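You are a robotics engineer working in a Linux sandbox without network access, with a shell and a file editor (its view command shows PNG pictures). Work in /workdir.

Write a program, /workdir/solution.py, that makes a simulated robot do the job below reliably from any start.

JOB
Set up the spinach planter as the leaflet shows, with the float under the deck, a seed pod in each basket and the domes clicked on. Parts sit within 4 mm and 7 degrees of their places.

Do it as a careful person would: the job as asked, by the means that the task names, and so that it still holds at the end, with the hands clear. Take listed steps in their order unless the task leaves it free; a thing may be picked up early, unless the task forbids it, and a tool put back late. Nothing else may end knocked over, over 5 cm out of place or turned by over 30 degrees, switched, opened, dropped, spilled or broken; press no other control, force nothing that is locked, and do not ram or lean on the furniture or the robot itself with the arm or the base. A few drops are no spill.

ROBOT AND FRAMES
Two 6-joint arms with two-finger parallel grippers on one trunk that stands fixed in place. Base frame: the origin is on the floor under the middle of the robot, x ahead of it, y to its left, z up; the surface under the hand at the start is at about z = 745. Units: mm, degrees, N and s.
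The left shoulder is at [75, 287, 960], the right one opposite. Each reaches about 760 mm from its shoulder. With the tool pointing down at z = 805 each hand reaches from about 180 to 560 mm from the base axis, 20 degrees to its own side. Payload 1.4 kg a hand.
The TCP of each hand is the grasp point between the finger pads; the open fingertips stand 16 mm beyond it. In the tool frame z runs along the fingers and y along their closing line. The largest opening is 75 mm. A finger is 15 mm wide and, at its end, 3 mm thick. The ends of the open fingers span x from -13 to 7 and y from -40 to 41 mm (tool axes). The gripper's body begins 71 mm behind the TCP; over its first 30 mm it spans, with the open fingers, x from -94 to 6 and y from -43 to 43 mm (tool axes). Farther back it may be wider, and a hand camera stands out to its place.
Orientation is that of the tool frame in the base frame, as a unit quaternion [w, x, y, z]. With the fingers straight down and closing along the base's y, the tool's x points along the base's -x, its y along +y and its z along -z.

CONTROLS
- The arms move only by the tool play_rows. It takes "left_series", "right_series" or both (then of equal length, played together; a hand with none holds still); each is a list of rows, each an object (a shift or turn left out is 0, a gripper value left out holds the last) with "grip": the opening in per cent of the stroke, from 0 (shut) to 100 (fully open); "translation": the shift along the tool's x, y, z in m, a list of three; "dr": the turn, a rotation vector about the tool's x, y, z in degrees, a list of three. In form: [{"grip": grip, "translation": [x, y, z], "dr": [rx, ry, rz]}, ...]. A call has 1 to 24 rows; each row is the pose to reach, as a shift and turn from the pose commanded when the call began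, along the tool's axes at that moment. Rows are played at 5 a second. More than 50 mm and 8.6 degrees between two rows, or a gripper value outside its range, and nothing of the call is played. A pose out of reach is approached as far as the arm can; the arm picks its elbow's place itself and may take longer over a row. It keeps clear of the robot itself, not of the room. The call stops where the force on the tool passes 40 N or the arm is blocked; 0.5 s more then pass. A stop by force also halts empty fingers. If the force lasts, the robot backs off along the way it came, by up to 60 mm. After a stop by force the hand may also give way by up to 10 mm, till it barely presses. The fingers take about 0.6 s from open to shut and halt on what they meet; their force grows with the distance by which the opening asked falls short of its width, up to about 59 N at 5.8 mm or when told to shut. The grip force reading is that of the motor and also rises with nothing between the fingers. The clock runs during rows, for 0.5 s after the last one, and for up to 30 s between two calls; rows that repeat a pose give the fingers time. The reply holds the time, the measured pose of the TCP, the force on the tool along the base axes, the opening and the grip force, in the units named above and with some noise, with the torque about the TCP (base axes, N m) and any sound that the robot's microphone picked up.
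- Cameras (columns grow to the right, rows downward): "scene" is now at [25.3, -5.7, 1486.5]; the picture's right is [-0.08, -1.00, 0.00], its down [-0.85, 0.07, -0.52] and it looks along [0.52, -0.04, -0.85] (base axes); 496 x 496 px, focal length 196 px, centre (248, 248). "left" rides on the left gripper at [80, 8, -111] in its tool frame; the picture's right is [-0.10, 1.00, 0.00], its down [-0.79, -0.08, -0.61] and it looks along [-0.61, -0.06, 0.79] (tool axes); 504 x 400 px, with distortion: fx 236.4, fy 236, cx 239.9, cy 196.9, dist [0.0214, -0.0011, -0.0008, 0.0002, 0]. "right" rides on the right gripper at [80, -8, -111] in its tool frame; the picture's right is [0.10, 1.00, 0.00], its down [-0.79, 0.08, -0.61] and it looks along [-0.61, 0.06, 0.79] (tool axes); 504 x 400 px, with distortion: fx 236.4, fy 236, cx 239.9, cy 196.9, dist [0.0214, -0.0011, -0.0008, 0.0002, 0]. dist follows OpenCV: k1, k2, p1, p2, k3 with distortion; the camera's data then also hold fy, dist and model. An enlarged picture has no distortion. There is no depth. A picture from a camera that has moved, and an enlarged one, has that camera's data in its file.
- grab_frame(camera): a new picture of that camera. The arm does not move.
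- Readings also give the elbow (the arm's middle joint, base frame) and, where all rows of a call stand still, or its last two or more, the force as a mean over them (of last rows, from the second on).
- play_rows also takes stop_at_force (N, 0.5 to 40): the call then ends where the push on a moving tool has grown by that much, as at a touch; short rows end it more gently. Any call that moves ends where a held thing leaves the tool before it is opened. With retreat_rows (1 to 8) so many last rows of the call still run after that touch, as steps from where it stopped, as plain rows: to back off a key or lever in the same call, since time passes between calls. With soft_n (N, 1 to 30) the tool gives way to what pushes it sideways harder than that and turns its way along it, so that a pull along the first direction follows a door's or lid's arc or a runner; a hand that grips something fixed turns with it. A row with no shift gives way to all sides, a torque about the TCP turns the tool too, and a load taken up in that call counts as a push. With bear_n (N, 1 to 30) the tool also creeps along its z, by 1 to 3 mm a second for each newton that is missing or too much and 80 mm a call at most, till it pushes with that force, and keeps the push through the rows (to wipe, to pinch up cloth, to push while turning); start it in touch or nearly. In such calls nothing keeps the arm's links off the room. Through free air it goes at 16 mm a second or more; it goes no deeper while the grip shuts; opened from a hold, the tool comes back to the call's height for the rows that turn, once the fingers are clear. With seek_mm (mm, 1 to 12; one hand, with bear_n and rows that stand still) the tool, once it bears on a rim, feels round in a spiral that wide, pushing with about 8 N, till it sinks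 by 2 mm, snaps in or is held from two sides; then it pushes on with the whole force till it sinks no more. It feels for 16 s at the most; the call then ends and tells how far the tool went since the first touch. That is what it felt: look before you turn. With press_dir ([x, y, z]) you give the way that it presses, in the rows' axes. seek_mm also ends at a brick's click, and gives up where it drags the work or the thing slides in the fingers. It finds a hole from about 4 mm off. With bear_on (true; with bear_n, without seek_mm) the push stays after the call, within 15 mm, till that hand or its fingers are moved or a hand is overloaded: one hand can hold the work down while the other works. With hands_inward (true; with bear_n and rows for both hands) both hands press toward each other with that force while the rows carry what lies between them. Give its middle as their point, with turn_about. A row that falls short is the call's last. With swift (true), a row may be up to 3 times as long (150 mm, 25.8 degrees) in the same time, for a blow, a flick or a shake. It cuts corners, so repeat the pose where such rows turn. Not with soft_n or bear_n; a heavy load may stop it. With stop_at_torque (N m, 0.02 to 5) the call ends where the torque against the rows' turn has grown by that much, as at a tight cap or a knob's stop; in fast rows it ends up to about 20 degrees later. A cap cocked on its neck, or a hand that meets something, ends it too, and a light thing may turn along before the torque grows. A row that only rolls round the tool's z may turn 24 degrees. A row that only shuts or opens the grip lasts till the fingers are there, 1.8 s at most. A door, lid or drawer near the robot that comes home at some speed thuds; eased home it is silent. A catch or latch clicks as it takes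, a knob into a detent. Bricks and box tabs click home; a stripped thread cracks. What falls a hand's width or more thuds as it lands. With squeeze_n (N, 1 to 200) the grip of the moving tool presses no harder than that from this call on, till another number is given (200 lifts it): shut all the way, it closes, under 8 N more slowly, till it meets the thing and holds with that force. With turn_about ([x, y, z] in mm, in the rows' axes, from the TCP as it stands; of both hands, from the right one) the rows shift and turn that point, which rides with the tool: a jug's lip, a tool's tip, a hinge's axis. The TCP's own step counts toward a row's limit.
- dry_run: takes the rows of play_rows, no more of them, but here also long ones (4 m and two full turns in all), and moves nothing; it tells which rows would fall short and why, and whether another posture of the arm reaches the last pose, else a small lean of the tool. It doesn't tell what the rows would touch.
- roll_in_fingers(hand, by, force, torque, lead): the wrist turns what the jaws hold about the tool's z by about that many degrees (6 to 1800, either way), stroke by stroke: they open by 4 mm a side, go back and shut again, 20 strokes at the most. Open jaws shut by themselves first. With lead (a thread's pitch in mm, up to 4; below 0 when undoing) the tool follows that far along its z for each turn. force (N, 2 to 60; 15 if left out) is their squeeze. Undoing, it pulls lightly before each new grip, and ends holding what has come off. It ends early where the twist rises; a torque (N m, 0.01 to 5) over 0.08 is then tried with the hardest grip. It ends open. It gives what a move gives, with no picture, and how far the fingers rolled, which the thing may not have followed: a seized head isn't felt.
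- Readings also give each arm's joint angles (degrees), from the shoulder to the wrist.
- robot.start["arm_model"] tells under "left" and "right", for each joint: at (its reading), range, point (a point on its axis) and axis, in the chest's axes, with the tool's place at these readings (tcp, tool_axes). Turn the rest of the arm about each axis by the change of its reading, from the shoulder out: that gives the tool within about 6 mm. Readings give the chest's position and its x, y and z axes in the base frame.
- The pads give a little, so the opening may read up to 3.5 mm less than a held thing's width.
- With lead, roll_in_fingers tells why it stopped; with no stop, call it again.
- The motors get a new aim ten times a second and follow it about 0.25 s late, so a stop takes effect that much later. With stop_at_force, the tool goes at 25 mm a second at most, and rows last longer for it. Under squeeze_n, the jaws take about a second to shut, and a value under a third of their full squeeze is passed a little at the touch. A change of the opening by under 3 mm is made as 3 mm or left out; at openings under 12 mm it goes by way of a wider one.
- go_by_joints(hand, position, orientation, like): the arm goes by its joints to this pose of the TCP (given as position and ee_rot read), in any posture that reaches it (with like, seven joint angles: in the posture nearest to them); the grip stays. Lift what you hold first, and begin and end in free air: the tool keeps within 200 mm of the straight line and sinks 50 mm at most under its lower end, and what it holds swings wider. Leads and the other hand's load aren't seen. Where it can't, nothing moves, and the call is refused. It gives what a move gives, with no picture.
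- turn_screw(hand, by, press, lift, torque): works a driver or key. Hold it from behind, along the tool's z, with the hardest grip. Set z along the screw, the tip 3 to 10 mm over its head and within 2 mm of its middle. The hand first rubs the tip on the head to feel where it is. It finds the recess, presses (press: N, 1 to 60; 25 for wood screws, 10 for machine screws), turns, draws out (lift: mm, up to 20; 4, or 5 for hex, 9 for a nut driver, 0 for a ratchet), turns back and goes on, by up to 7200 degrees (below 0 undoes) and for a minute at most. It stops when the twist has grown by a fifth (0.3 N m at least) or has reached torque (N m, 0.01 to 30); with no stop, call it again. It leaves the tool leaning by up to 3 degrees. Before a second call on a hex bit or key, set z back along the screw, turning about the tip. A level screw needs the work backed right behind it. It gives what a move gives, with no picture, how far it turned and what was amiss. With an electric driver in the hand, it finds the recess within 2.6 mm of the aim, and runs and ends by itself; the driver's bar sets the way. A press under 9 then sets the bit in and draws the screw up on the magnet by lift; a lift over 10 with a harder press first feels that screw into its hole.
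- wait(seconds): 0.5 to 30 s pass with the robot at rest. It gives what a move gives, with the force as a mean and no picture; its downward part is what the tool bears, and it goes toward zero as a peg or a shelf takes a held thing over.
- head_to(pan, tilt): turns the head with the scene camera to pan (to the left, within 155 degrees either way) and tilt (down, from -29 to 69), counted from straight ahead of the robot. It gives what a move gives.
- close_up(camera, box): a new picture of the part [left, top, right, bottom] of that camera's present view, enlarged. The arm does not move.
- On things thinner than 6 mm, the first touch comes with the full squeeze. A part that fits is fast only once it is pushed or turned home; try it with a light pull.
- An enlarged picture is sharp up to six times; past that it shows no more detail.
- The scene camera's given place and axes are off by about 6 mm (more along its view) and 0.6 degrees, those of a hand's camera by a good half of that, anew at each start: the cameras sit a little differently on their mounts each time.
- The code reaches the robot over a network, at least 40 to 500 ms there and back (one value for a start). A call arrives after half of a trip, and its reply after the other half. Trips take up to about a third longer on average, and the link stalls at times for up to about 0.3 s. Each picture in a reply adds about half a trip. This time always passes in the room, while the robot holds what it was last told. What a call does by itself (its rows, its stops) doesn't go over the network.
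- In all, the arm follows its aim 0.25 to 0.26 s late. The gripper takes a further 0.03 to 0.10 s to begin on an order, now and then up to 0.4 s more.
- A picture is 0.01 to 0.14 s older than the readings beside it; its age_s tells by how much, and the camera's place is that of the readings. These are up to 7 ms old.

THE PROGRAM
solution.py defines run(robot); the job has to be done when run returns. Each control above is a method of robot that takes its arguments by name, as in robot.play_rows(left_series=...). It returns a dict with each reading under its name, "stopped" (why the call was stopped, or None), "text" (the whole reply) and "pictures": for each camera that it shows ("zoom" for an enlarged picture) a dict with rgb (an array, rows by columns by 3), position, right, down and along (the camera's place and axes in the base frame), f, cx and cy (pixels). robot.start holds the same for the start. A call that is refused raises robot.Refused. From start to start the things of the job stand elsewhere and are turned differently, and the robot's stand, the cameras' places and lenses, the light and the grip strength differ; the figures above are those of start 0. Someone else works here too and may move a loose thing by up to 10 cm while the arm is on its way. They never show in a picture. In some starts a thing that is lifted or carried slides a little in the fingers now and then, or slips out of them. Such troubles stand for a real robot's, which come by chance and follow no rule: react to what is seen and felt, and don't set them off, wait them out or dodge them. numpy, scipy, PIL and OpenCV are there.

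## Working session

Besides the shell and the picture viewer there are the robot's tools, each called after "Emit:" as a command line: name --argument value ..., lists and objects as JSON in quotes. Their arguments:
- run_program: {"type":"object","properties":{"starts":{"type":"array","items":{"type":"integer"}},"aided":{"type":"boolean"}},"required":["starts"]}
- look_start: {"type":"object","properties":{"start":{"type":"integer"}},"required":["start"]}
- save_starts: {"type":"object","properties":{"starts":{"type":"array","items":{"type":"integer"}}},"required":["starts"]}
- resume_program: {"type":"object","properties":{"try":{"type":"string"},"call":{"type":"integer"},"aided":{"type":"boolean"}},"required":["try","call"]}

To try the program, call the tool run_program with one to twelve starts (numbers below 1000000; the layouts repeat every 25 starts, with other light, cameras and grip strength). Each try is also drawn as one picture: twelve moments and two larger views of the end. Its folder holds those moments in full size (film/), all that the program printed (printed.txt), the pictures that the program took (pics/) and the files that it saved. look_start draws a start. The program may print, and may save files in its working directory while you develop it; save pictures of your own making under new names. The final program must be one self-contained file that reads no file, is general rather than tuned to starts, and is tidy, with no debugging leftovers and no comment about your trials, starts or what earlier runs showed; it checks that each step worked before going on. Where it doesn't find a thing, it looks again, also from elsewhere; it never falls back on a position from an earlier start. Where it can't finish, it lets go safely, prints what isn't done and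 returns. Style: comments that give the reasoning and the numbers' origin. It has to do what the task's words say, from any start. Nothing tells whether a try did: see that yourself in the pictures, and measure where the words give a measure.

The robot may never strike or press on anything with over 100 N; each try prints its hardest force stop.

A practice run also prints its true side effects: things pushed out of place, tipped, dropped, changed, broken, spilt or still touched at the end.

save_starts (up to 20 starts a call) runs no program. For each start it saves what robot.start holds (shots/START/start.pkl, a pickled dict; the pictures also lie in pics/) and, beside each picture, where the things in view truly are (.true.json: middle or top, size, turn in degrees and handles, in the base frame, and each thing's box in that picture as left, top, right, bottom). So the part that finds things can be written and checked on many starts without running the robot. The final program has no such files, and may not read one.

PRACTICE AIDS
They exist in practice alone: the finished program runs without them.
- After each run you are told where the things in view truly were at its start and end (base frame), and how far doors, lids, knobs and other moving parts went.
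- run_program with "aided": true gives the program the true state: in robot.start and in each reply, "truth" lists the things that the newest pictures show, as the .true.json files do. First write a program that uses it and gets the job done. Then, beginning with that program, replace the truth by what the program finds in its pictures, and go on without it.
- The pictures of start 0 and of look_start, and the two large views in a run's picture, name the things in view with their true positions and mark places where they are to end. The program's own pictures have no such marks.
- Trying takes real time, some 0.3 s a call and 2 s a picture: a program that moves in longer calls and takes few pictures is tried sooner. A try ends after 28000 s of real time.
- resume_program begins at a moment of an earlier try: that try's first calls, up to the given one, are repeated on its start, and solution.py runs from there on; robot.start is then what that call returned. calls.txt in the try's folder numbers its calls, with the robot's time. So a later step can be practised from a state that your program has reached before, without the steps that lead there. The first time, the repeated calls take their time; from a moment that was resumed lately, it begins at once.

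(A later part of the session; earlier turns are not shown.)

```bash
cd /workdir && cat src/55_stock.py src/60_plan.py
```

```text
def shift_of_ends(A, B):
    """How far the ends of the planter would move from one pose to another."""
    return float(np.linalg.norm(apply(A, BAR.ends) - apply(B, BAR.ends), axis=1).max())


class Scene:
    """What stands where: the tank with what is fitted in it, and the parts that wait."""

    def __init__(self, robot):
        self.head = head = Head(robot)
        self.wanted = [FLOAT, DECK] + 4 * [BASKET, POD, DOME] + 2 * [POST] + [BAR]
        self.fitted = []  # the parts in the planter, with poses in the tank's frame
        self.loose = []   # the parts that wait
        fit = find_long_part(head.look(corners((250, -380, BOARD_Z), (650, 330, 830))), TANK, TANK_HEIGHT, [BOARD_Z], range(-12, 13, 3))
        if fit.support < 0.6:
            fit = find_long_part(head.look(None), TANK, TANK_HEIGHT, [BOARD_Z], range(-45, 46, 3))
        view = head.look(apply(fit.pose, corners((-50, -185, 0), (240, 185, 70))))
        fit = Fit(view, TANK, fit.pose, spread((20, 20, 8), (0.6, 0.6, 4)))
        if fit.support < 0.6:
            raise Trouble("the tank is not in sight")
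        self.tank = level(fit.pose, BOARD_Z)
        head.anchor(fit.pose, self.tank)
        view.pose = head.correction @ view.given
        self.last_seen = {}
        for shape, foot in ((DECK, BOARD_Z + 10), (BAR, BOARD_Z)):  # the deck comes on two 10 mm blocks
            view.blockers = self.assembly()
            self.last_seen[shape] = level(find_long_part(view, shape, shape.height, [foot], range(-9, 10, 3)).pose, foot)
        dev_frame(self)  # dev
        views = self.wide_views()
        self.board, self.clutter = Board(views, self.tank @ pose(90 * X)), []  # the tank comes at the board's front
        self.tank_then = self.tank  # where it stood when the board was last found
        spots = [self.board.pose @ pose((x, y, 0)) for x in (-100, 100) for y in range(-400, 401, 100)]
        self.holder = Thing(HOLDER, level(find_holder(views[2], spots, HOLDER.holes).pose, BOARD_Z))
        self.list_long_parts(view, views[2])
        for wide in views:
            self.clutter += Search(wide, self.board, self.solids() + self.clutter).clutter()
        self.list_round_parts(views)

    def assembly(self, tank=TANK.solids):
        return [solid.at(self.tank) for solid in sum((thing.solids for thing in self.fitted), tank)]

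    def solids(self, without=(), tank=TANK.solids):
        return sum((thing.solids for thing in self.loose + [self.holder] if thing not in without), self.assembly(tank))

    def room(self, without=(), more=()):
        return Room(self.board.solids + TRUNK + self.clutter + self.solids(without, TANK.walls) + list(more))

    def in_holder(self, thing):
        return thing.shape is POST and Room(self.holder.solids).gaps(balls_at(thing.pose, POST.balls))[0] < -3

    def planter(self):
        """The tank and its deck as one shape, which the other parts in it hide here and there."""
        members = [(TANK, np.eye(4))] + [(thing.shape, thing.pose) for thing in self.fitted if thing.shape is DECK]
        return Group(members, [solid for thing in self.fitted if thing.shape is not DECK for solid in thing.solids])

    def wide_views(self):
        return [self.head.look(corners((180, low, BENCH_Z), (720, low + 560, 800))) for low in (180, -280, -740)]

    def tank_view(self, more=np.zeros((0, 3))):
        tall = any(thing.shape is POST for thing in self.fitted) or DOME not in self.wanted
        return self.head.look(np.vstack([apply(self.tank, corners((-50, -185, 0), (50, 185, 250 if tall else 120))), more]))

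    # -- the long parts ------------------------------------------------------
    def trace_up(self, view, shape, height, T, feet):
        """The pose of a long part that stood at T: there still, or wherever it has got to; None if not in sight.

        feet lists the levels on which it may stand; with more than one, it may also lie askew.
        """
        fit = Fit(view, shape, T, spread((3, 3, 0.2), (0.05, 0.05, 1)))
        note("trace", height, round(fit.support, 2), round(fit.weakest, 2), fit.count, gap(T, fit.pose))  # dev
        if fit.weakest > 0.35:
            return fit.pose
        wide = self.head.look(np.vstack([at[:3, 3] + corners((-170, -300, 0), (170, 300, 60)) for at in (T, self.tank)]))
        wide.blockers = view.blockers
        T = find_long_part(wide, shape, height, feet, heading(T[:3, 0]) + np.arange(-36, 37, 3)).pose
        close = self.head.look(apply(T, corners((-50, -190, 0), (50, 190, height))), 8)
        close.blockers, ray = view.blockers, unit(T[:3, 3] - close.eye)
        # One picture tells little about distance: so each level is tried, on the same line of sight.
        starts = [level(shifted(T, ray * (z - T[2, 3]) / ray[2]), z) for z in feet]
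        fits = [Fit(close, shape, start, spread((5, 5, 0.2), (0.05, 0.05, 2)), reaches=(8, 6, 4, 2.5, 2)) for start in starts]
        fit, free = max(fits, key=lambda f: f.weakest), Fit(close, shape, T, spread(8, (3, 8, 3)), reaches=(8, 6, 4, 2.5, 2))
        fit = free if len(feet) > 1 and free.weakest > fit.weakest + 0.1 else fit
        keep("moved", close, TANK if isinstance(shape, Group) else shape, fit.pose)  # dev
        note("MOVED", height, [round(f.weakest, 2) for f in fits + [free]], round(fit.support, 2), fit.pose[:3, 3], rotvec(fit.pose))  # dev
        return fit.pose if fit.support > 0.6 else None

    def find_tank(self, view):
        """Bring the tank's pose up to date, as it is loose; returns how far it has moved."""
        T = self.trace_up(view, self.planter(), TANK_HEIGHT, self.tank, [BOARD_Z])
        if T is None:
            raise Trouble("the tank is not in sight")
        moved = shift_of_ends(self.tank, T)
        # A view that an arm partly hides is good to about half a millimetre only.
        if moved > 1 or not view.blockers:
            self.tank = level(T, BOARD_Z)
        return moved

    def find_board(self, views):
        """If the tank has moved, the board may have gone with it, and all that stands on it."""
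        if shift_of_ends(self.tank_then, self.tank) > 5:
            old, along = self.board.pose, self.tank @ inv(self.tank_then)
            self.board = max((Board(views, guess) for guess in (old, along @ old)), key=lambda board: board.plainness)
            self.tank_then, along = self.tank, self.board.pose @ inv(old)
            note("BOARD", gap(old, self.board.pose), round(self.board.plainness, 2))  # dev
            if shift_of_ends(old, self.board.pose) > 4:
                self.holder = Thing(HOLDER, along @ self.holder.pose)
                self.last_seen = {shape: along @ T for shape, T in self.last_seen.items()}

    def list_long_parts(self, view, side_view):
        self.loose = []
        for shape in (DECK, BAR):
            if shape in self.wanted:
                view.blockers = [solid for thing in self.loose for solid in thing.solids]
                feet = [BENCH_Z, BOARD_Z] + [BOARD_Z + 10, BOARD_Z + TANK_HEIGHT] * (shape is DECK)
                T = self.trace_up(view, shape, shape.height, self.last_seen[shape], feet)
                if T is not None:
                    self.last_seen[shape] = T
                    self.loose.append(Thing(shape, T))
        posts = self.posts_in(side_view, self.holder.pose)
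        if len(posts) < self.wanted.count(POST):  # perhaps the holder has been moved
            view = self.head.look(apply(self.holder.pose, corners((-130, -170, 0), (130, 170, 200))))
            spots = [self.holder.pose @ pose((0, y, 0), turn(Z * yaw)) for y in (-100, 0, 100) for yaw in (-12, 0, 12)]
            fits = [find_holder(view, spots, holes) for holes in [HOLDER.holes] + [[hole] for hole in HOLDER.holes]]
            T = level(max(fits, key=lambda f: f.count * f.support).pose, BOARD_Z)
            note("HOLDER", gap(self.holder.pose, T), [(f.count, round(f.support, 2)) for f in fits])  # dev
            if len(self.posts_in(view, T)) > len(posts):
                self.holder, posts = Thing(HOLDER, T), self.posts_in(view, T)
        self.loose += posts

    def posts_in(self, view, holder):
        """The posts mirror the wood, so few of their edges show. But an empty hole is nearly black:
        1.3 darker than the block in log units, where a post's foot is 0.4 darker."""
        view.blockers, posts = self.solids(without=[self.holder]) + placed(HOLDER, holder), []
        for T in holder @ HOLDER.holes:
            hole, block = (np.median(logs(view.colours(view.project(apply(T, circle(40 * Z, r, ANY)[:, :3]))))[:, 0])
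                           for r in (3, 14))
            fit = Fit(view, POST, T, spread((1, 1, 0.2), 1), reaches=(4, 3, 2))
            note("hole", round(fit.support, 2), round(hole - block, 2))  # dev
            if fit.support > 0.4 and hole - block > -0.75:
                posts.append(Thing(POST, T))
        return posts

    # -- the round parts -----------------------------------------------------
    def sought(self):
        """The kinds of round part that may lie about."""
        missing = self.wanted.count(POST) > sum(thing.shape is POST for thing in self.loose)
        return [shape for shape in (FLOAT, BASKET, POD, DOME) if shape in self.wanted] + [POST] * missing

    def search(self, view, sought=None):
        """The round parts that a view shows on the wood, each with its quality."""
        tall = [thing for thing in self.loose if thing.shape in (DECK, BAR, POST) and thing is not sought]
        view.blockers = self.solids(without=[thing for thing in self.loose if thing not in tall])
        found = Search(view, self.board, view.blockers + self.clutter).all(self.sought() + ([sought.shape] if sought else []))
        return [(Thing(shape, T), quality) for shape, T, quality in found]

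    def list_round_parts(self, views):
        for thing, quality in sorted(sum((self.search(view) for view in views), []), key=lambda f: -f[1]):
            if quality > 0.63 and all(norm(thing.middle - other.middle) > 22 for other in self.loose):
                self.loose.append(thing)
                note("survey", round(quality, 2), off_truth(thing.shape, thing.pose))  # dev

    def merge(self, thing):
        """Take in a part as a hand camera saw it, in place of what was listed there."""
        self.loose = [other for other in self.loose if norm(thing.middle - other.middle) > 22] + [thing]

    # -- checking ------------------------------------------------------------
    def mouth(self, view, seat):
        """The log colour of a basket's mouth against the green of the deck before it, and how much
        brighter than that its middle is."""
        def colours(xs, ys, z):
            return logs(view.colours(view.project(apply(self.tank, vec(*seat.pose[:2, 3], z) + list(product(xs, ys, [0]))))))

        top, deck = POD_Z + POD.height, np.median(colours((-26, -23, -20), (-28, -24, 24, 28), LEDGE_Z + DECK_THICKNESS)[:, 1])
        ring = np.median(colours((-7, -4, 4, 7), (-7, -4, 4, 7), top), 0)
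        return ring - deck, colours(range(-4, 5), range(-4, 5), top)[:, 1].max() - ring[1]

    def refit(self, view, thing):
        """The fit of a part that sits level in the planter, near its pose in the tank's frame."""
        others = [solid for other in self.fitted if other is not thing for solid in other.solids]
        view.blockers = [solid.at(self.tank) for solid in TANK.walls + others]
        tilt = 0.05 if thing.shape in (DECK, BAR) else 1
        return Fit(view, thing.shape, self.tank @ thing.pose, spread((2, 2, 0.3), (tilt, tilt, 1)), reaches=(5, 3, 2, 2))

    def seated(self, view, seat):
        """The part as it sits in its seat, in the tank's frame; None if the picture does not show it there."""
        shape, T = seat.shape, self.tank @ seat.pose
        if shape in (POD, DOME):
            # Their edges are faint here, but colours tell. The mouth's red is -1.4 if it is empty and -0.4
            # with a pod, whose seed is 0.7 brighter; its blue is -0.75 then, and 0.1 under a dome.
            (red, _, blue), seed = self.mouth(view, seat)
            note("seated", shape.name, np.round([red, blue, seed], 2).tolist(), "TRUE", in_tank(shape, T))  # dev
            there = blue > -0.35 if shape is DOME else red > -0.85 and blue < -0.35 and seed > 0.35
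            return Thing(shape, seat.pose) if there else None
        fit = self.refit(view, Thing(shape, seat.pose))
        # What has caught on a rim stands 8 mm or more too high there, and so appears 4 mm farther off.
        aside = np.linalg.norm((apply(fit.pose, shape.ends) - apply(T, shape.ends))[:, :2], axis=1).max()
        keep("seated", view, shape, fit.pose)  # dev
        note("seated", shape.name, round(fit.support, 2), round(fit.weakest, 2), fit.count, round(fit.surprise, 1), gap(T, fit.pose), round(aside, 1), "TRUE", in_tank(shape, fit.pose))  # dev
        there = fit.support > 0.7 and fit.weakest > 0.3 and aside < (2.5 if shape is DECK else 3.8)
        return Thing(shape, inv(self.tank) @ fit.pose) if there else None

    def check(self, seat=None):
        """Look at the planter, the arms being out of sight; returns the part that sits in the seat, if one does."""
        view = self.tank_view()
        self.find_tank(view)
        # Baskets have 2 mm of play in the deck, and a dome has to meet its basket where that is now.
        for i, thing in enumerate(self.fitted):
            if seat and seat.shape is DOME and thing.shape is BASKET and abs(thing.pose[1, 3] - seat.pose[1, 3]) < 20:
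                fit = self.refit(view, thing)
                note("basket", round(fit.support, 2), gap(self.tank @ thing.pose, fit.pose), in_tank(BASKET, fit.pose))  # dev
                if fit.support > 0.75:
                    self.fitted[i] = Thing(BASKET, level(inv(self.tank) @ fit.pose, BASKET_Z))
        return seat and self.seated(view, seat)

    def accept(self, thing):
        self.fitted.append(thing)
        self.wanted.remove(thing.shape)

    def survey(self):
        """List the parts that wait, the arms being out of sight."""
        views = self.wide_views()
        self.find_board(views)
        self.list_long_parts(views[1], views[2])
        self.list_round_parts(views)


# ---------------------------------------------------------------------------
# Choosing grasps and routes
# ---------------------------------------------------------------------------
STANDOFF = 70.0  # from this far back the hand camera sees a part past the fingers
HOVER = 18.0     # how far above its first gate a part comes in
PARK = {hand: vec(85 * SIDE[hand], -12, 100, 80, 0, 0) for hand in HANDS}  # out of the scene camera's sight
RANDOM = np.random.default_rng(0)
TRUNK = [box((-150, 90), (-90, 90), (0, 1600))] + [cone([(60, 0), (60, 990)]).at(pose(BASE[h] * (1, 1, 0))) for h in HANDS]

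# A place in the planter: its pose in the tank's frame, the poses above it at which the part is
# lined up on its way in, by how much it may be off sideways there, and from how high it may be let go.
# A tight one also has the height of the rim on which the part can catch.
Seat = namedtuple("Seat", "shape pose gates play drops rim", defaults=[None])
Stance = namedtuple("Stance", "cost tool opening")
NOWHERE = Stance(np.inf, None, None)


@lru_cache
def grasps_of(shape):
    """The grasps at which only the pads touch the part, on the way in as well."""
    room = Room(shape.solids)
    return [g for g in shape.grasps if all(room.gaps(balls_at(backed(g.pose, back), hand_balls(g.width + more))).min() > 0.5
                                           for back, more in ((0, 3), (15, 10), (35, 10)))] + shape.grasps_within


def alike(A, B):
    """Whether two grasps are much the same."""
    return norm(apply(A, PAD) - apply(B, PAD)) < 6 and angle(A[:3, 2], B[:3, 2]) < 15


class Stances:
    """Where an arm can have its tool to hold a part at pose T: by grasp, and by the part's symmetries.

    Reach is worked out for all at once and gives a lower bound of the cost; room only when asked.
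    `ways` lists (height above T, play of each open finger, cost), the best first.
    """

    def __init__(self, arm, shape, T, grasps, room, rise, ways):
        self.arm, self.grasps, self.room, self.ways, self.known = arm, grasps, room, ways, {}
        poses = np.array([pose(R=turn(Z * spin)) for spin in shape.spins])
        self.tools = tools = T @ poses @ np.array([g.pose for g in grasps])[:, None]
        q = arm.roughly(np.array([tools, backed(tools, STANDOFF), shifted(tools, rise * Z)]))
        lean, tilt = np.arccos(np.clip(-tools[..., 2, 2], -1, 1)), abs(tools[..., 2, 1])
        way = np.nan_to_num(abs(q[1] - arm.q).max(-1))
        self.bounds = arm.strain(q).max(0) + 1.5 * lean + 3 * tilt + way / 150

    def best(self, i):
        if i not in self.known:
            best = NOWHERE
            for k in np.argsort(self.bounds[i]):
                if self.bounds[i, k] >= best.cost:
                    break
                for height, play, cost in self.ways:
                    tool, opening = shifted(self.tools[i, k], height * Z), min(round(self.grasps[i].width + 2 * play), 75)
                    cost += self.bounds[i, k]
                    if cost < best.cost:
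                        best = min(best, Stance(cost + self.crowding(tool, opening, self.grasps[i].width), tool, opening),
                                   key=lambda stance: stance.cost)
            self.known[i] = best
        return self.known[i]

    def crowding(self, tool, opening, width):
        """A cost for what comes near the hand, open or shut, and near its way there."""
        balls = [self.arm.balls(self.arm.roughly(tool), opening, False), balls_at(tool, hand_balls(round(width)))]
        gaps = self.room.gaps(np.vstack(balls))
        if gaps.min() < 1.5:
            return np.inf
        way = self.room.gaps(np.vstack([balls_at(backed(tool, back), hand_balls(opening)) for back in (15, 35, STANDOFF)]))
        gaps = np.minimum(gaps, way - 1)
        return np.inf if gaps.min() < 1.5 else float((np.maximum(9 - gaps, 0) ** 2).sum() / 20)


def rise_of(thing, room):
    """How far a part has to be lifted to come clear of all that is round it."""
    balls = balls_at(thing.pose, thing.shape.balls)
    return next((up for up in (20, 35, 50, 65) if room.gaps(balls + (0, 0, up, 0)).min() > 8), 80)


def picking(arm, thing, grasps, room):
    ways = (0, 10, 0), (0, 7, 0.7), (0, 4.5, 2)
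    return Stances(arm, thing.shape, thing.pose, grasps, room, rise_of(thing, room), ways)


def placing(arm, seat, tank, grasps, room):
    ways = [(drop, play, drop / 5 + cost) for drop in seat.drops for play, cost in ((8, 0), (4, 1))]
    return Stances(arm, seat.shape, tank @ seat.pose, grasps, room, seat.gates[0][2, 3] - seat.pose[2, 3] + HOVER, ways)


def best_grasp(pick, place, limit=np.inf):
    """The cheapest grasp that suits both ends, as (cost, index), if there is one under the limit."""
    own = np.array([g.cost for g in pick.grasps])
    bounds, best = own + pick.bounds.min(1) + place.bounds.min(1), (limit, None)
    for i in np.argsort(bounds):
        if bounds[i] >= best[0]:
            break
        cost = own[i] + place.best(i).cost
        if cost + pick.bounds[i].min() < best[0] and cost + pick.best(i).cost < best[0]:
            best = (cost + pick.best(i).cost, i)
    return best


def apart(a, b):
    """The distance between two sets of balls."""
    return float((cdist(a[:, :3], b[:, :3]) - a[:, 3:] - b[:, 3]).min())


def second_grasps(first, place):
    """How the other hand can take a part from grasp `first` and seat it: (cost, grasp), the best first."""
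    giver = np.vstack([balls_at(backed(first.pose, back), hand_balls(round(first.width + more)))
                       for back, more in ((0, 0), (0, 14), (25, 14))])
    own, found = np.array([g.cost for g in place.grasps]), []
    for i in np.argsort(own + place.bounds.min(1))[:40]:
        grasp = place.grasps[i]
        for spin in range(0, 360, 15) if np.isfinite(place.best(i).cost) else ():
            T = pose(R=turn(Z * spin)) @ grasp.pose
            free = min(apart(giver, balls_at(backed(T, back), hand_balls(grasp.width + more)))
                       for back, more in ((0, 0), (0, 18), (25, 18)))
            if free > 3:
                found.append((own[i] + place.best(i).cost + max(12 - free, 0) / 2, grasp._replace(pose=T)))
    return sorted(found, key=lambda f: f[0])


def meeting(giver, taker, grasps, room, spot):
    """The tool poses near a spot at which one hand can take what the other holds, by one of these grasps."""
    axes = np.array([turn(Z * yaw) @ turn(Y * -lean) @ tool_axes(roll) for yaw, lean, roll in
                     product(range(-120, 121, 15), range(30, 121, 15), range(-180, 180, 20))])
    offsets = np.array(list(product((-60, 0), (-60, 0, 60), (0, 50))))
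    gives = np.tile(np.eye(4), (len(offsets), len(axes), 1, 1))
    gives[..., :3, :3], gives[..., :3, 3] = axes, spot + offsets[:, None]
    costs = giver.strain(giver.roughly(np.array([gives, backed(gives, 50)]))).max(0) + np.linalg.norm(offsets, axis=1)[:, None] / 60
    gives, costs, best = gives[np.isfinite(costs)], costs[np.isfinite(costs)], (np.inf,)
    costs = costs + abs(giver.roughly(gives)[:, 3:]).max(1) / 60
    for own, grasp in grasps[:12]:
        takes = gives @ giver.held.pose @ grasp.pose
        q = taker.roughly(np.array([takes, backed(takes, STANDOFF)]))
        total = own + costs + taker.strain(q).max(0) + np.nan_to_num(abs(q[0, :, 3:]).max(1)) / 60
        for k in np.argsort(total)[:60]:
            if total[k] >= best[0]:
                break
            a = np.vstack([giver.balls(giver.roughly(backed(gives[k], back)), 75) for back in (0, 50)])
            b = taker.balls(q[0, k], 75)
            if room.gaps(np.vstack([a, b])).min() > 25 and apart(giver.link_balls(giver.roughly(gives[k])), b) > 20 \
                    and apart(taker.link_balls(q[0, k]), a) > 20:
                best = total[k], gives[k], grasp
    if len(best) == 1:
        raise BadGrip(f"no place for the hands to pass the {giver.held.shape.name}")
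    return best[1:]


def route(arm, goal, opening, room, margin):
    """Corners in joint space from where the arm is to `goal`, `margin` mm clear of the room if it can.

    The ways are straight, have either end raised and drawn in, or make a random detour; the shortest is
    tried first. Less clearance counts as extra length, and so does the height at which a part is carried.
    """
    def gap_at(q):
        return room.gaps(arm.balls(q, opening)).min()

    def raised(q):
        T = forward(arm.hand, q)
        inward = unit((BASE[arm.hand] - T[:3, 3]) * (1, 1, 0))
        moves = ((30, 0), (60, 0), (100, 0), (70, 15), (120, 40), (180, 90), (20, 90), (80, 170), (220, 170))
        found = inverse(arm.hand, np.array([shifted(T, up * Z + back * inward) for up, back in moves]))
        return [q] + [np.clip(f, low + 3, high - 3) for f in found if not np.isnan(f).any()]

    def clear(corners, margin):
        path = arm.paced(corners, 15)
        need = np.minimum(ends[0] + 2 * np.arange(len(path)), ends[1] + 2 * np.arange(len(path))[::-1]) - 2
        order = np.argsort(np.arange(len(path)) % 5, kind="stable")  # coarse first, to fail early
        return all(gap_at(path[i]) >= min(need[i], margin) for i in order)

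    def near(q):
        return np.clip(q + RANDOM.normal((0, -10, 5, 0, 0, 0), (10, 12, 15, 20, 20, 20)), low + 5, high - 5)

    start, (low, high) = arm.angles, arm.limits
    ends = gap_at(start), gap_at(goal)
    # Where an end is in a tight spot, the freest postures near it are tried as well.
    firsts, lasts = (raised(q) + sorted((near(q) for _ in range(40 * (free < 5))), key=gap_at)[-4:]
                     for q, free in zip((start, goal), ends))
    ways = [[start, a, b, goal] for a in firsts for b in lasts]
    ways += [[start, a, near((a + b) / 2), b, goal] for _, a, b, _ in RANDOM.choice(ways, 150)]
    lengths = [abs(np.diff(way, axis=0)).sum(0) @ vec(3, 3, 2, 1, 1, 0.3) + 100 * len(way)
               + (arm.held and 1.5 * max(forward(arm.hand, q)[2, 3] for q in way[1:-1]) or 0) for way in ways]
    choices = [(length + extra, share, way) for length, way in zip(lengths, ways)
               for share, extra in ((1, 0), (0.6, 150), (0.25, 2000))]
    for _, share, way in sorted(choices, key=lambda choice: choice[0]):
        if clear(way, share * margin):
            return way
    raise Trouble(f"no clear route for the {arm.hand} arm")
```

```bash
cd /workdir && cat src/30_shapes.py
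```

```text
# ---------------------------------------------------------------------------
# The parts. Sizes were measured in enlarged pictures. Each part's frame has its origin in the
# middle of its underside and z up as it ends; the long parts run along y, the float's end at -y.
# ---------------------------------------------------------------------------
BENCH_Z, BOARD_Z = 745.0, 757.0  # the bench, and the 12 mm board on which the kit is laid out
BOARD_HALF = vec(160, 380)
TANK_HEIGHT, SOCKET_Y, FLOAT_Y = 70.0, 164.5, -115.0
HOLES_Y = (107.5, 51.3, -5.0, -61.3)
DECK_THICKNESS = 16.0
# Where the parts' undersides end, above the tank's.
FLOOR_Z, LEDGE_Z, BASKET_Z, POD_Z, DOME_Z, POST_Z, BAR_Z = 4.0, 62.0, 38.0, 42.0, 87.0, 20.0, 196.0
PAD = vec(-2, 0, 8)  # the middle of the fingertips' faces in the tool frame, 9 mm from their ends
TIP = vec(4, 0, 17)  # their corner that touches when they lean

# A way to hold a part: the tool's pose in the part's frame, the width between the fingers, and
# how much worse it is than the best way.
Grasp = namedtuple("Grasp", "pose width cost")


def grasp_at(point, R, width, cost, pad=PAD):
    return Grasp(pose(point - R @ pad, R), width, cost)


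def facing(rows, eye):
    """Which edge samples have their outward side turned to the eye."""
    return ((eye - rows[:, :3]) * rows[:, 6:9]).sum(1) > 0


def cone(profile, y=0.0):
    return Solid(np.vstack([circle((0, y, z), r, ANY, n=12)[:, :3] for r, z in profile]))


def grid_of_balls(xs, ys, zs, radius):
    return np.array([(x, y, z, radius) for x in xs for y in ys for z in zs], float)


def long_grasps(middle, raised, width, thickness):
    """Grasps across a long part, `raised` above its middle. Far off, the hand has to roll about the
    part's length to reach it; the part then stays level, held by two opposite edges."""
    grasps = []
    for yaw, lean, y, roll in product((-90, 90), range(-35, 41, 5), (0, -25, 25), (0, 7, 13, 19, 25)):
        R = turn(Y * -roll)
        grasps.append(grasp_at(middle + R @ vec(0, y, raised), R @ tool_axes(yaw, lean),
                               width * R[0, 0] + thickness * R[2, 0], abs(lean) / 30 + abs(y) / 20 + roll / 4))
    return grasps


class Shape:
    grain = 0.6  # mm: finer detail, such as a bevel, is not in the outlines
    grasps_within = []


class Tank(Shape):
    name, middle = "tank", vec(0, 0, 35)
    solids = [box((-42, 42), (-152, 152), (0, 69.5))] + [cone([(12, 0), (12, 69.5)], y) for y in (-SOCKET_Y, SOCKET_Y)]
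    walls = solids[1:] + [box(xs, ys, (0, 69.5)) for s in (-1, 1) for xs, ys in
                          (((s * 30, s * 42), (-152, 152)), ((-42, 42), (s * 142, s * 152)))]

    def outline(self, eye):
        rows = [rectangle(42, 152, TANK_HEIGHT, WHITE), rectangle(30, 142.4, TANK_HEIGHT, WHITE, -1)]
        for s in (-1, 1):
            rim = circle((0, s * SOCKET_Y, TANK_HEIGHT), 12.5, WHITE, n=20)
            rows += [rim[abs(rim[:, 1]) > 156], circle((0, s * SOCKET_Y, TANK_HEIGHT), 8.5, WHITE, -1, n=16)]
            if s * eye[0] > 52:
                rows.append(line((s * 42, -148, 0), (s * 42, 148, 0), -Z, WHITE, 10))
        return np.vstack(rows)


class Deck(Shape):
    name, mass, squeeze, middle, spins = "deck", 0.10, 200, vec(0, 0, 8), (0,)
    height, ends = DECK_THICKNESS, np.array(list(product((-28, 28), (-141, 141), (0,))), float)
    solids = [box((-28.5, 28.5), (-141, 141), (0, 15.5))]
    balls = grid_of_balls((-20.5, 0, 20.5), np.linspace(-133, 133, 22), (8,), 8)
    # The fingertips go 8 mm into two holes and pinch the web between them, so that they are clear of
    # the tank's rim. Failing that, they take the upper half of its sides.
    grasps_within = [grasp_at(vec(0, (a + b) / 2, 16), tool_axes(0, lean), 21.5, abs(lean - 20) / 5, vec(-3, 0, 9))
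                     for a, b in zip(HOLES_Y[1:], HOLES_Y[2:]) for lean in (10, 15, 20, 25, 30)]
    grasps = [grasp._replace(cost=grasp.cost + 15) for grasp in long_grasps(middle, 8, 57, 16)]

    def outline(self, eye):
        top = rectangle(28.7, 141, DECK_THICKNESS, GREEN)
        rows = [top[~facing(top, eye)]]
        for s in (-1, 1):
            if s * eye[0] > 28.5:
                rows.append(line((s * 28.7, -139, 0), (s * 28.7, 139, 0), -Z, GREEN, 8))
            if s * eye[1] > 141:
                rows.append(line((-26, s * 141, 0), (26, s * 141, 0), -Z, GREEN, 4))
        # A hole's far wall is green too, but darker: so brightness counts as well there.
        rows += [circle((0, y, DECK_THICKNESS), 17.5, GREEN / 2 + 0.6, -1) for y in HOLES_Y]
        return np.vstack(rows + [circle((0, FLOAT_Y, DECK_THICKNESS), 6.5, GREEN / 2 + 0.6, -1, n=12)])


class Bar(Shape):
    name, mass, squeeze, middle, spins = "light bar", 0.15, 200, vec(0, 0, 31), (0,)
    height, ends = 38.0, np.array([SOCKET_Y * Y, -SOCKET_Y * Y])
    solids = [box((-24, 24), (-180, 180), (24, 38))] + [cone([(12, 0), (12, 24)], y) for y in (-SOCKET_Y, SOCKET_Y)]
    balls = np.vstack([grid_of_balls((-17, 0, 17), np.linspace(-173, 173, 30), (31,), 7),
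                       grid_of_balls((0,), (-SOCKET_Y, SOCKET_Y), (12,), 12)])
    grasps = long_grasps(middle, -3, 48, 14)

    def outline(self, eye):
        """The green stripe, and the silhouette of the body: a box with its edges rounded by 5 mm."""
        rows = [rectangle(3, 140.5, 38, GREEN, trim=1)] if eye[2] > 60 else []
        half, eye = vec(19, 175, 2), eye - self.middle
        for along, (i, j) in enumerate(((1, 2), (2, 0), (0, 1))):
            for a, b in ((-1, -1), (-1, 1), (1, -1), (1, 1)):
                if (a * eye[i] > half[i] + 5) != (b * eye[j] > half[j] + 5):
                    at = (a * np.eye(3)[i] + b * np.eye(3)[j]) * half
                    end = half * np.eye(3)[along]
                    out = unit(np.cross(end, at - eye))
                    out *= np.sign(out @ (at / half))
                    at = at + 5 * out + self.middle
                    rows.append(line(at - end, at + end, out, WHITE, 8 if along == 1 else 4))
        return np.vstack(rows)


class Holder(Shape):
    """The wooden block in which the posts come."""
    name, middle, holes = "holder", vec(0, 0, 20), (pose((0, -37, 0)), pose((0, 37, 0)))
    solids = [box((-20, 20), (-65, 65), (0, 39.5))]

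    def outline(self, eye):
        top = rectangle(20, 65, 40, ANY)
        foot = top[facing(top, eye)]
        foot[:, 2], foot[:, 6:9] = 0, -Z
        return np.vstack([top, foot])


class Rim(Shape):
    """The cut edge of a dome. It shows as a bright ring unless it stands flat on the wood, and tells
    the dome's tilt much better than the clear wall does. Fingers pinch it by 5.5 per cent."""
    grain = 0.5

    def __init__(self, pinched=np.zeros(2)):
        self.inner, self.outer = circle(1.7 * Z, 20.4, CUT, -1, n=36), circle(1.7 * Z, 22.4, CUT, n=36)
        for rows in (self.inner, self.outer):
            rows[:, :2] -= 0.055 * np.outer(rows[:, :2] @ pinched, pinched)

    def outline(self, eye):
        return np.vstack([self.inner, self.outer[facing(self.outer, eye) | (eye[2] < 0)]])


class Lathe(Shape):
    """A round part: a profile of (radius, height) from the bottom up, and the tone of each stretch.

    hulls are profiles of convex pieces that enclose it. holds lists where on its axis the fingers
    may take it, as (height, width, cost). rings are circles on an end face, seen from that end only.
    """
    mass, spins, ends = 0.0, range(0, 360, 15), np.zeros((1, 3))

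    def __init__(self, name, profile, tones, hulls, holds, centre, squeeze, rings=()):
        self.name, self.rings, self.squeeze, self.middle = name, rings, squeeze, centre * Z
        self.r, self.z = np.array(profile, float).T
        self.tones = np.broadcast_to(tones, (len(profile) - 1, 3))
        self.height, self.radius = self.z[-1], self.r.max()
        self.solids = [cone(hull) for hull in hulls]
        levels = np.union1d(self.z, np.arange(0, self.height, 5))
        self.skin = np.vstack([circle((0, 0, z), np.interp(z, self.z, self.r), ANY, n=24)[:, :3] for z in levels])
        self.balls = np.vstack([self.ring_of_balls(z) for z in np.linspace(4, self.height - 4, int(self.height / 7))])
        self.grasps = [grasp_at(height * Z, tool_axes(0, lean), width, cost + (pad - 8) / 3, PAD + (pad - 8) * Z)
                       for height, width, cost in holds for lean in range(-180, 180, 10) for pad in (8, 11)]
        self.circles = [np.vstack([circle((0, 0, z), r, self.tones[min(i, len(self.tones) - 1)],
                                          n=max(12, int(2.4 * r))) for i, (r, z) in enumerate(profile)])]

    def ring_of_balls(self, z):
        r = np.interp(z, self.z, self.r)
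        centres = circle((0, 0, z), r - 6, ANY, n=8)[:, :3] if r > 9 else [z * Z]
        return np.column_stack([centres, np.full(len(centres), 6 if r > 9 else r)])

    def outline(self, eye):
        """The silhouette: of the profile's circles and of the lines where the sight grazes its cones."""
        rows, far, towards = list(self.circles), max(np.hypot(eye[0], eye[1]), 1e-6), np.arctan2(eye[1], eye[0])
        for r0, z0, r1, z1, tone in zip(self.r, self.z, self.r[1:], self.z[1:], self.tones):
            slope = (r1 - r0) / max(z1 - z0, 1e-6)
            c = (r0 + slope * (eye[2] - z0)) / far
            if z1 - z0 > 3 and abs(c) < 1:
                for a in (towards - np.arccos(c), towards + np.arccos(c)):
                    out = vec(np.cos(a), np.sin(a), 0)
                    rows.append(line(r0 * out + z0 * Z, r1 * out + z1 * Z, out, tone, max(2.5, (z1 - z0) / 24)))
        rows = np.vstack(rows)
        across = np.cross(rows[:, :3] - eye, rows[:, 3:6])
        across *= 0.25 / np.maximum(np.linalg.norm(across, axis=1, keepdims=True), 1e-9)
        ahead, behind = self.covers(eye, rows[:, :3] + across), self.covers(eye, rows[:, :3] - across)
        rows[:, 6:9] = np.where(ahead[:, None], -across, across) * 4
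        rows, rings = rows[ahead != behind], []
        for z, radius, tone, side, up in self.rings:
            if (eye[2] - z) * up > 0.4 * far:
                rings.append(circle((0, 0, z), radius, tone, side, n=max(8, int(1.6 * radius)), weight=0.7))
                rows = rows[(abs(np.hypot(rows[:, 0], rows[:, 1]) - radius) > 2) | (abs(rows[:, 2] - z) > 14)]
        return np.vstack([rows] + rings)

    def covers(self, eye, points):
        """Which of the sight lines through these points pass through the part."""
        d = points - eye
        d[:, 2] = np.where(abs(d[:, 2]) < 1e-3, 1e-3, d[:, 2])
        rate = d[:, :2] / d[:, 2:]
        foot = eye[:2] - rate * eye[2]
        slope = np.diff(self.r) / np.maximum(np.diff(self.z), 1e-6)
        r0 = self.r[:-1] - slope * self.z[:-1]
        # Along a sight line, (distance from the axis)^2 - radius^2 is a parabola in the height.
        a = (rate ** 2).sum(1, keepdims=True) - slope ** 2
        b = (rate * foot).sum(1, keepdims=True) - slope * r0
        c = (foot ** 2).sum(1, keepdims=True) - r0 ** 2
        lowest = np.clip(-b / np.where(abs(a) < 1e-12, 1e-12, a), self.z[:-1], self.z[1:])
        return np.any([(a * z + 2 * b) * z + c < 0 for z in (lowest, self.z[:-1], self.z[1:])], axis=(0, 2))


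class Group(Shape):
    """Shapes that are fixed to each other, each with its pose in the group's frame, and solids that hide them."""

    def __init__(self, members, hiding=()):
        self.members = members
        self.pieces = [placed(shape, T) for shape, T in members] + [list(hiding)]

    def outline(self, eye):
        out = []
        for i, (shape, T) in enumerate(self.members):
            rows = shape.outline(apply(inv(T), eye)).copy()
            rows[:, :3] = apply(T, rows[:, :3])
            rows[:, 3:6], rows[:, 6:9] = rows[:, 3:6] @ T[:3, :3].T, rows[:, 6:9] @ T[:3, :3].T
            for solid in sum(self.pieces[:i] + self.pieces[i + 1:], []):
                rows = rows[~solid.hides(eye, rows[:, :3])]
            out.append(rows)
        return np.vstack(out)


def placed(shape, T):
    return [solid.at(T) for solid in shape.solids]


class Thing:
    def __init__(self, shape, T):
        self.shape, self.pose, self.solids, self.middle = shape, T, placed(shape, T), apply(T, shape.middle)

    @property
    def points(self):
        return np.vstack([solid.points for solid in self.solids])


TANK, DECK, BAR, HOLDER = Tank(), Deck(), Bar(), Holder()
BASKET = Lathe("basket", [(11.7, 0), (17.2, 39.9), (22, 40), (22, 49.3), (18.2, 49.4), (18.2, 55)], DARK,
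               hulls=[[(11.7, 0), (17.2, 40)], [(22, 40), (22, 49.3), (18.2, 55)]],
               holds=[(47, 44, 0)], centre=36, squeeze=30, rings=[(55, 15.5, vec(0.6, 0.6, 0.6), -1, 1)])
POD = Lathe("pod", [(8.2, 0), (9, 3), (12.9, 40.5), (12.9, 62)], DARK,
            hulls=[[(9, 0), (13, 39), (13, 62)]], holds=[(54, 26, 0), (44, 26, 2), (28, 24, 4)], centre=35, squeeze=20,
            rings=[(61.3, 2, vec(0.5, 0.5, 0), 1, 1)])
DOME = Lathe("dome", [(20.3, 0), (21.2, 17), (21, 23.5), (18.3, 29.5), (7, 33.5)], PALE,
             hulls=[[(22, 0), (22, 23), (18.3, 29.5), (7, 34)]], holds=[(17, 44, 0), (13, 44, 1), (9, 44, 2)],
             centre=16, squeeze=30, rings=[(0, 19.6, RIM, -1, -1), (0, 22.7, RIM, 1, -1)])
DOME.grain = 1.4  # its clear wall shows as two outlines, 1.7 mm apart, which have to merge
FLOAT = Lathe("float", [(12, 0), (15, 3), (15, 22), (12, 25), (4.5, 25.1), (4.5, 90.5), (3, 94)],
              [WHITE] * 4 + [RED] * 2, hulls=[[(15, 0), (15, 25)], [(4.5, 25), (4.5, 94)]],
              holds=[(76, 9, 0), (13, 30, 2)], centre=22, squeeze=30)
POST = Lathe("post", [(7, 0), (7, 200)], ANY, hulls=[[(7, 0), (7, 200)]],
             holds=[(115, 14, 0), (145, 14, 1), (180, 14, 2)], centre=100, squeeze=200)
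# With the fingers leaning by about 34 degrees, a post's top stands right before the hand camera.
POST.grasps = [g._replace(cost=g.cost + 2 * max(0, 1 - norm(g.pose[:3, 2] - tool_axes(0, 34)[:, 2]) / np.radians(14))) for g in POST.grasps]

# ---------------------------------------------------------------------------
# The hand, in the tool frame, as measured in side views. A finger is a triangle that tapers
# from 102 x 25 mm at the body to 11 x 3 mm at its end.
# ---------------------------------------------------------------------------
FINGER_Z = (-62, -50, -40, -22, -10, 17)
FINGER_BACK, FINGER_THICKNESS = (-96, -80, -61, -41, -30, -5), (25, 21, 18, 12, 8, 3)


def finger_balls():
    balls, z = [], 15.0
    while z > -66:
        back, half = np.interp(z, FINGER_Z, FINGER_BACK), np.interp(z, FINGER_Z, FINGER_THICKNESS) / 2
        r = max(half, 2.0)
        balls += [(x, r, z, r) for x in np.linspace(back + r, 6 - r, int((6 - back) / max(1.8 * r, 5)) + 1)]
        z -= max(1.5 * r, 4.5)
    return np.array(balls)


FINGER = finger_balls()
PALM = np.vstack([grid_of_balls((-82, -57, -31, -7), (-33, -11, 11, 33), (-80,), 16),  # the fingers' rails
                  grid_of_balls((-44,), (0,), (-115, -140, -165), 33), [(-88, 0, -102, 17)],  # the motors
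                  grid_of_balls(range(0, 75, 12), (0,), (-122,), 12), [(88, 0, -120, 21)]])  # camera and stalk
HAND_BACK = [box((-104, -8), (-36, 36), (-200, -100)), box((-8, 108), (-24, 24), (-142, -100))]


@lru_cache
def hand_balls(opening):
    finger = FINGER + (0, opening / 2, 0, 0)
    return np.vstack([finger, finger * (1, -1, 1, 1), PALM])


def hand_solids(opening):
    """The fingers and the palm, a little too large, for what they hide."""
    fingers = [Solid([(x, s * (opening / 2 + y), z + 1) for z, back, thick in zip(FINGER_Z, FINGER_BACK, FINGER_THICKNESS)
                      for x in (back - 1, 7.5) for y in (-1.2, thick + 1.5)]) for s in (-1, 1)]
    return fingers + [box((-96, 9), (-65, 65), (-100, -60))]


def balls_at(T, balls):
    return np.column_stack([apply(T, balls[:, :3]), balls[:, 3]])
```

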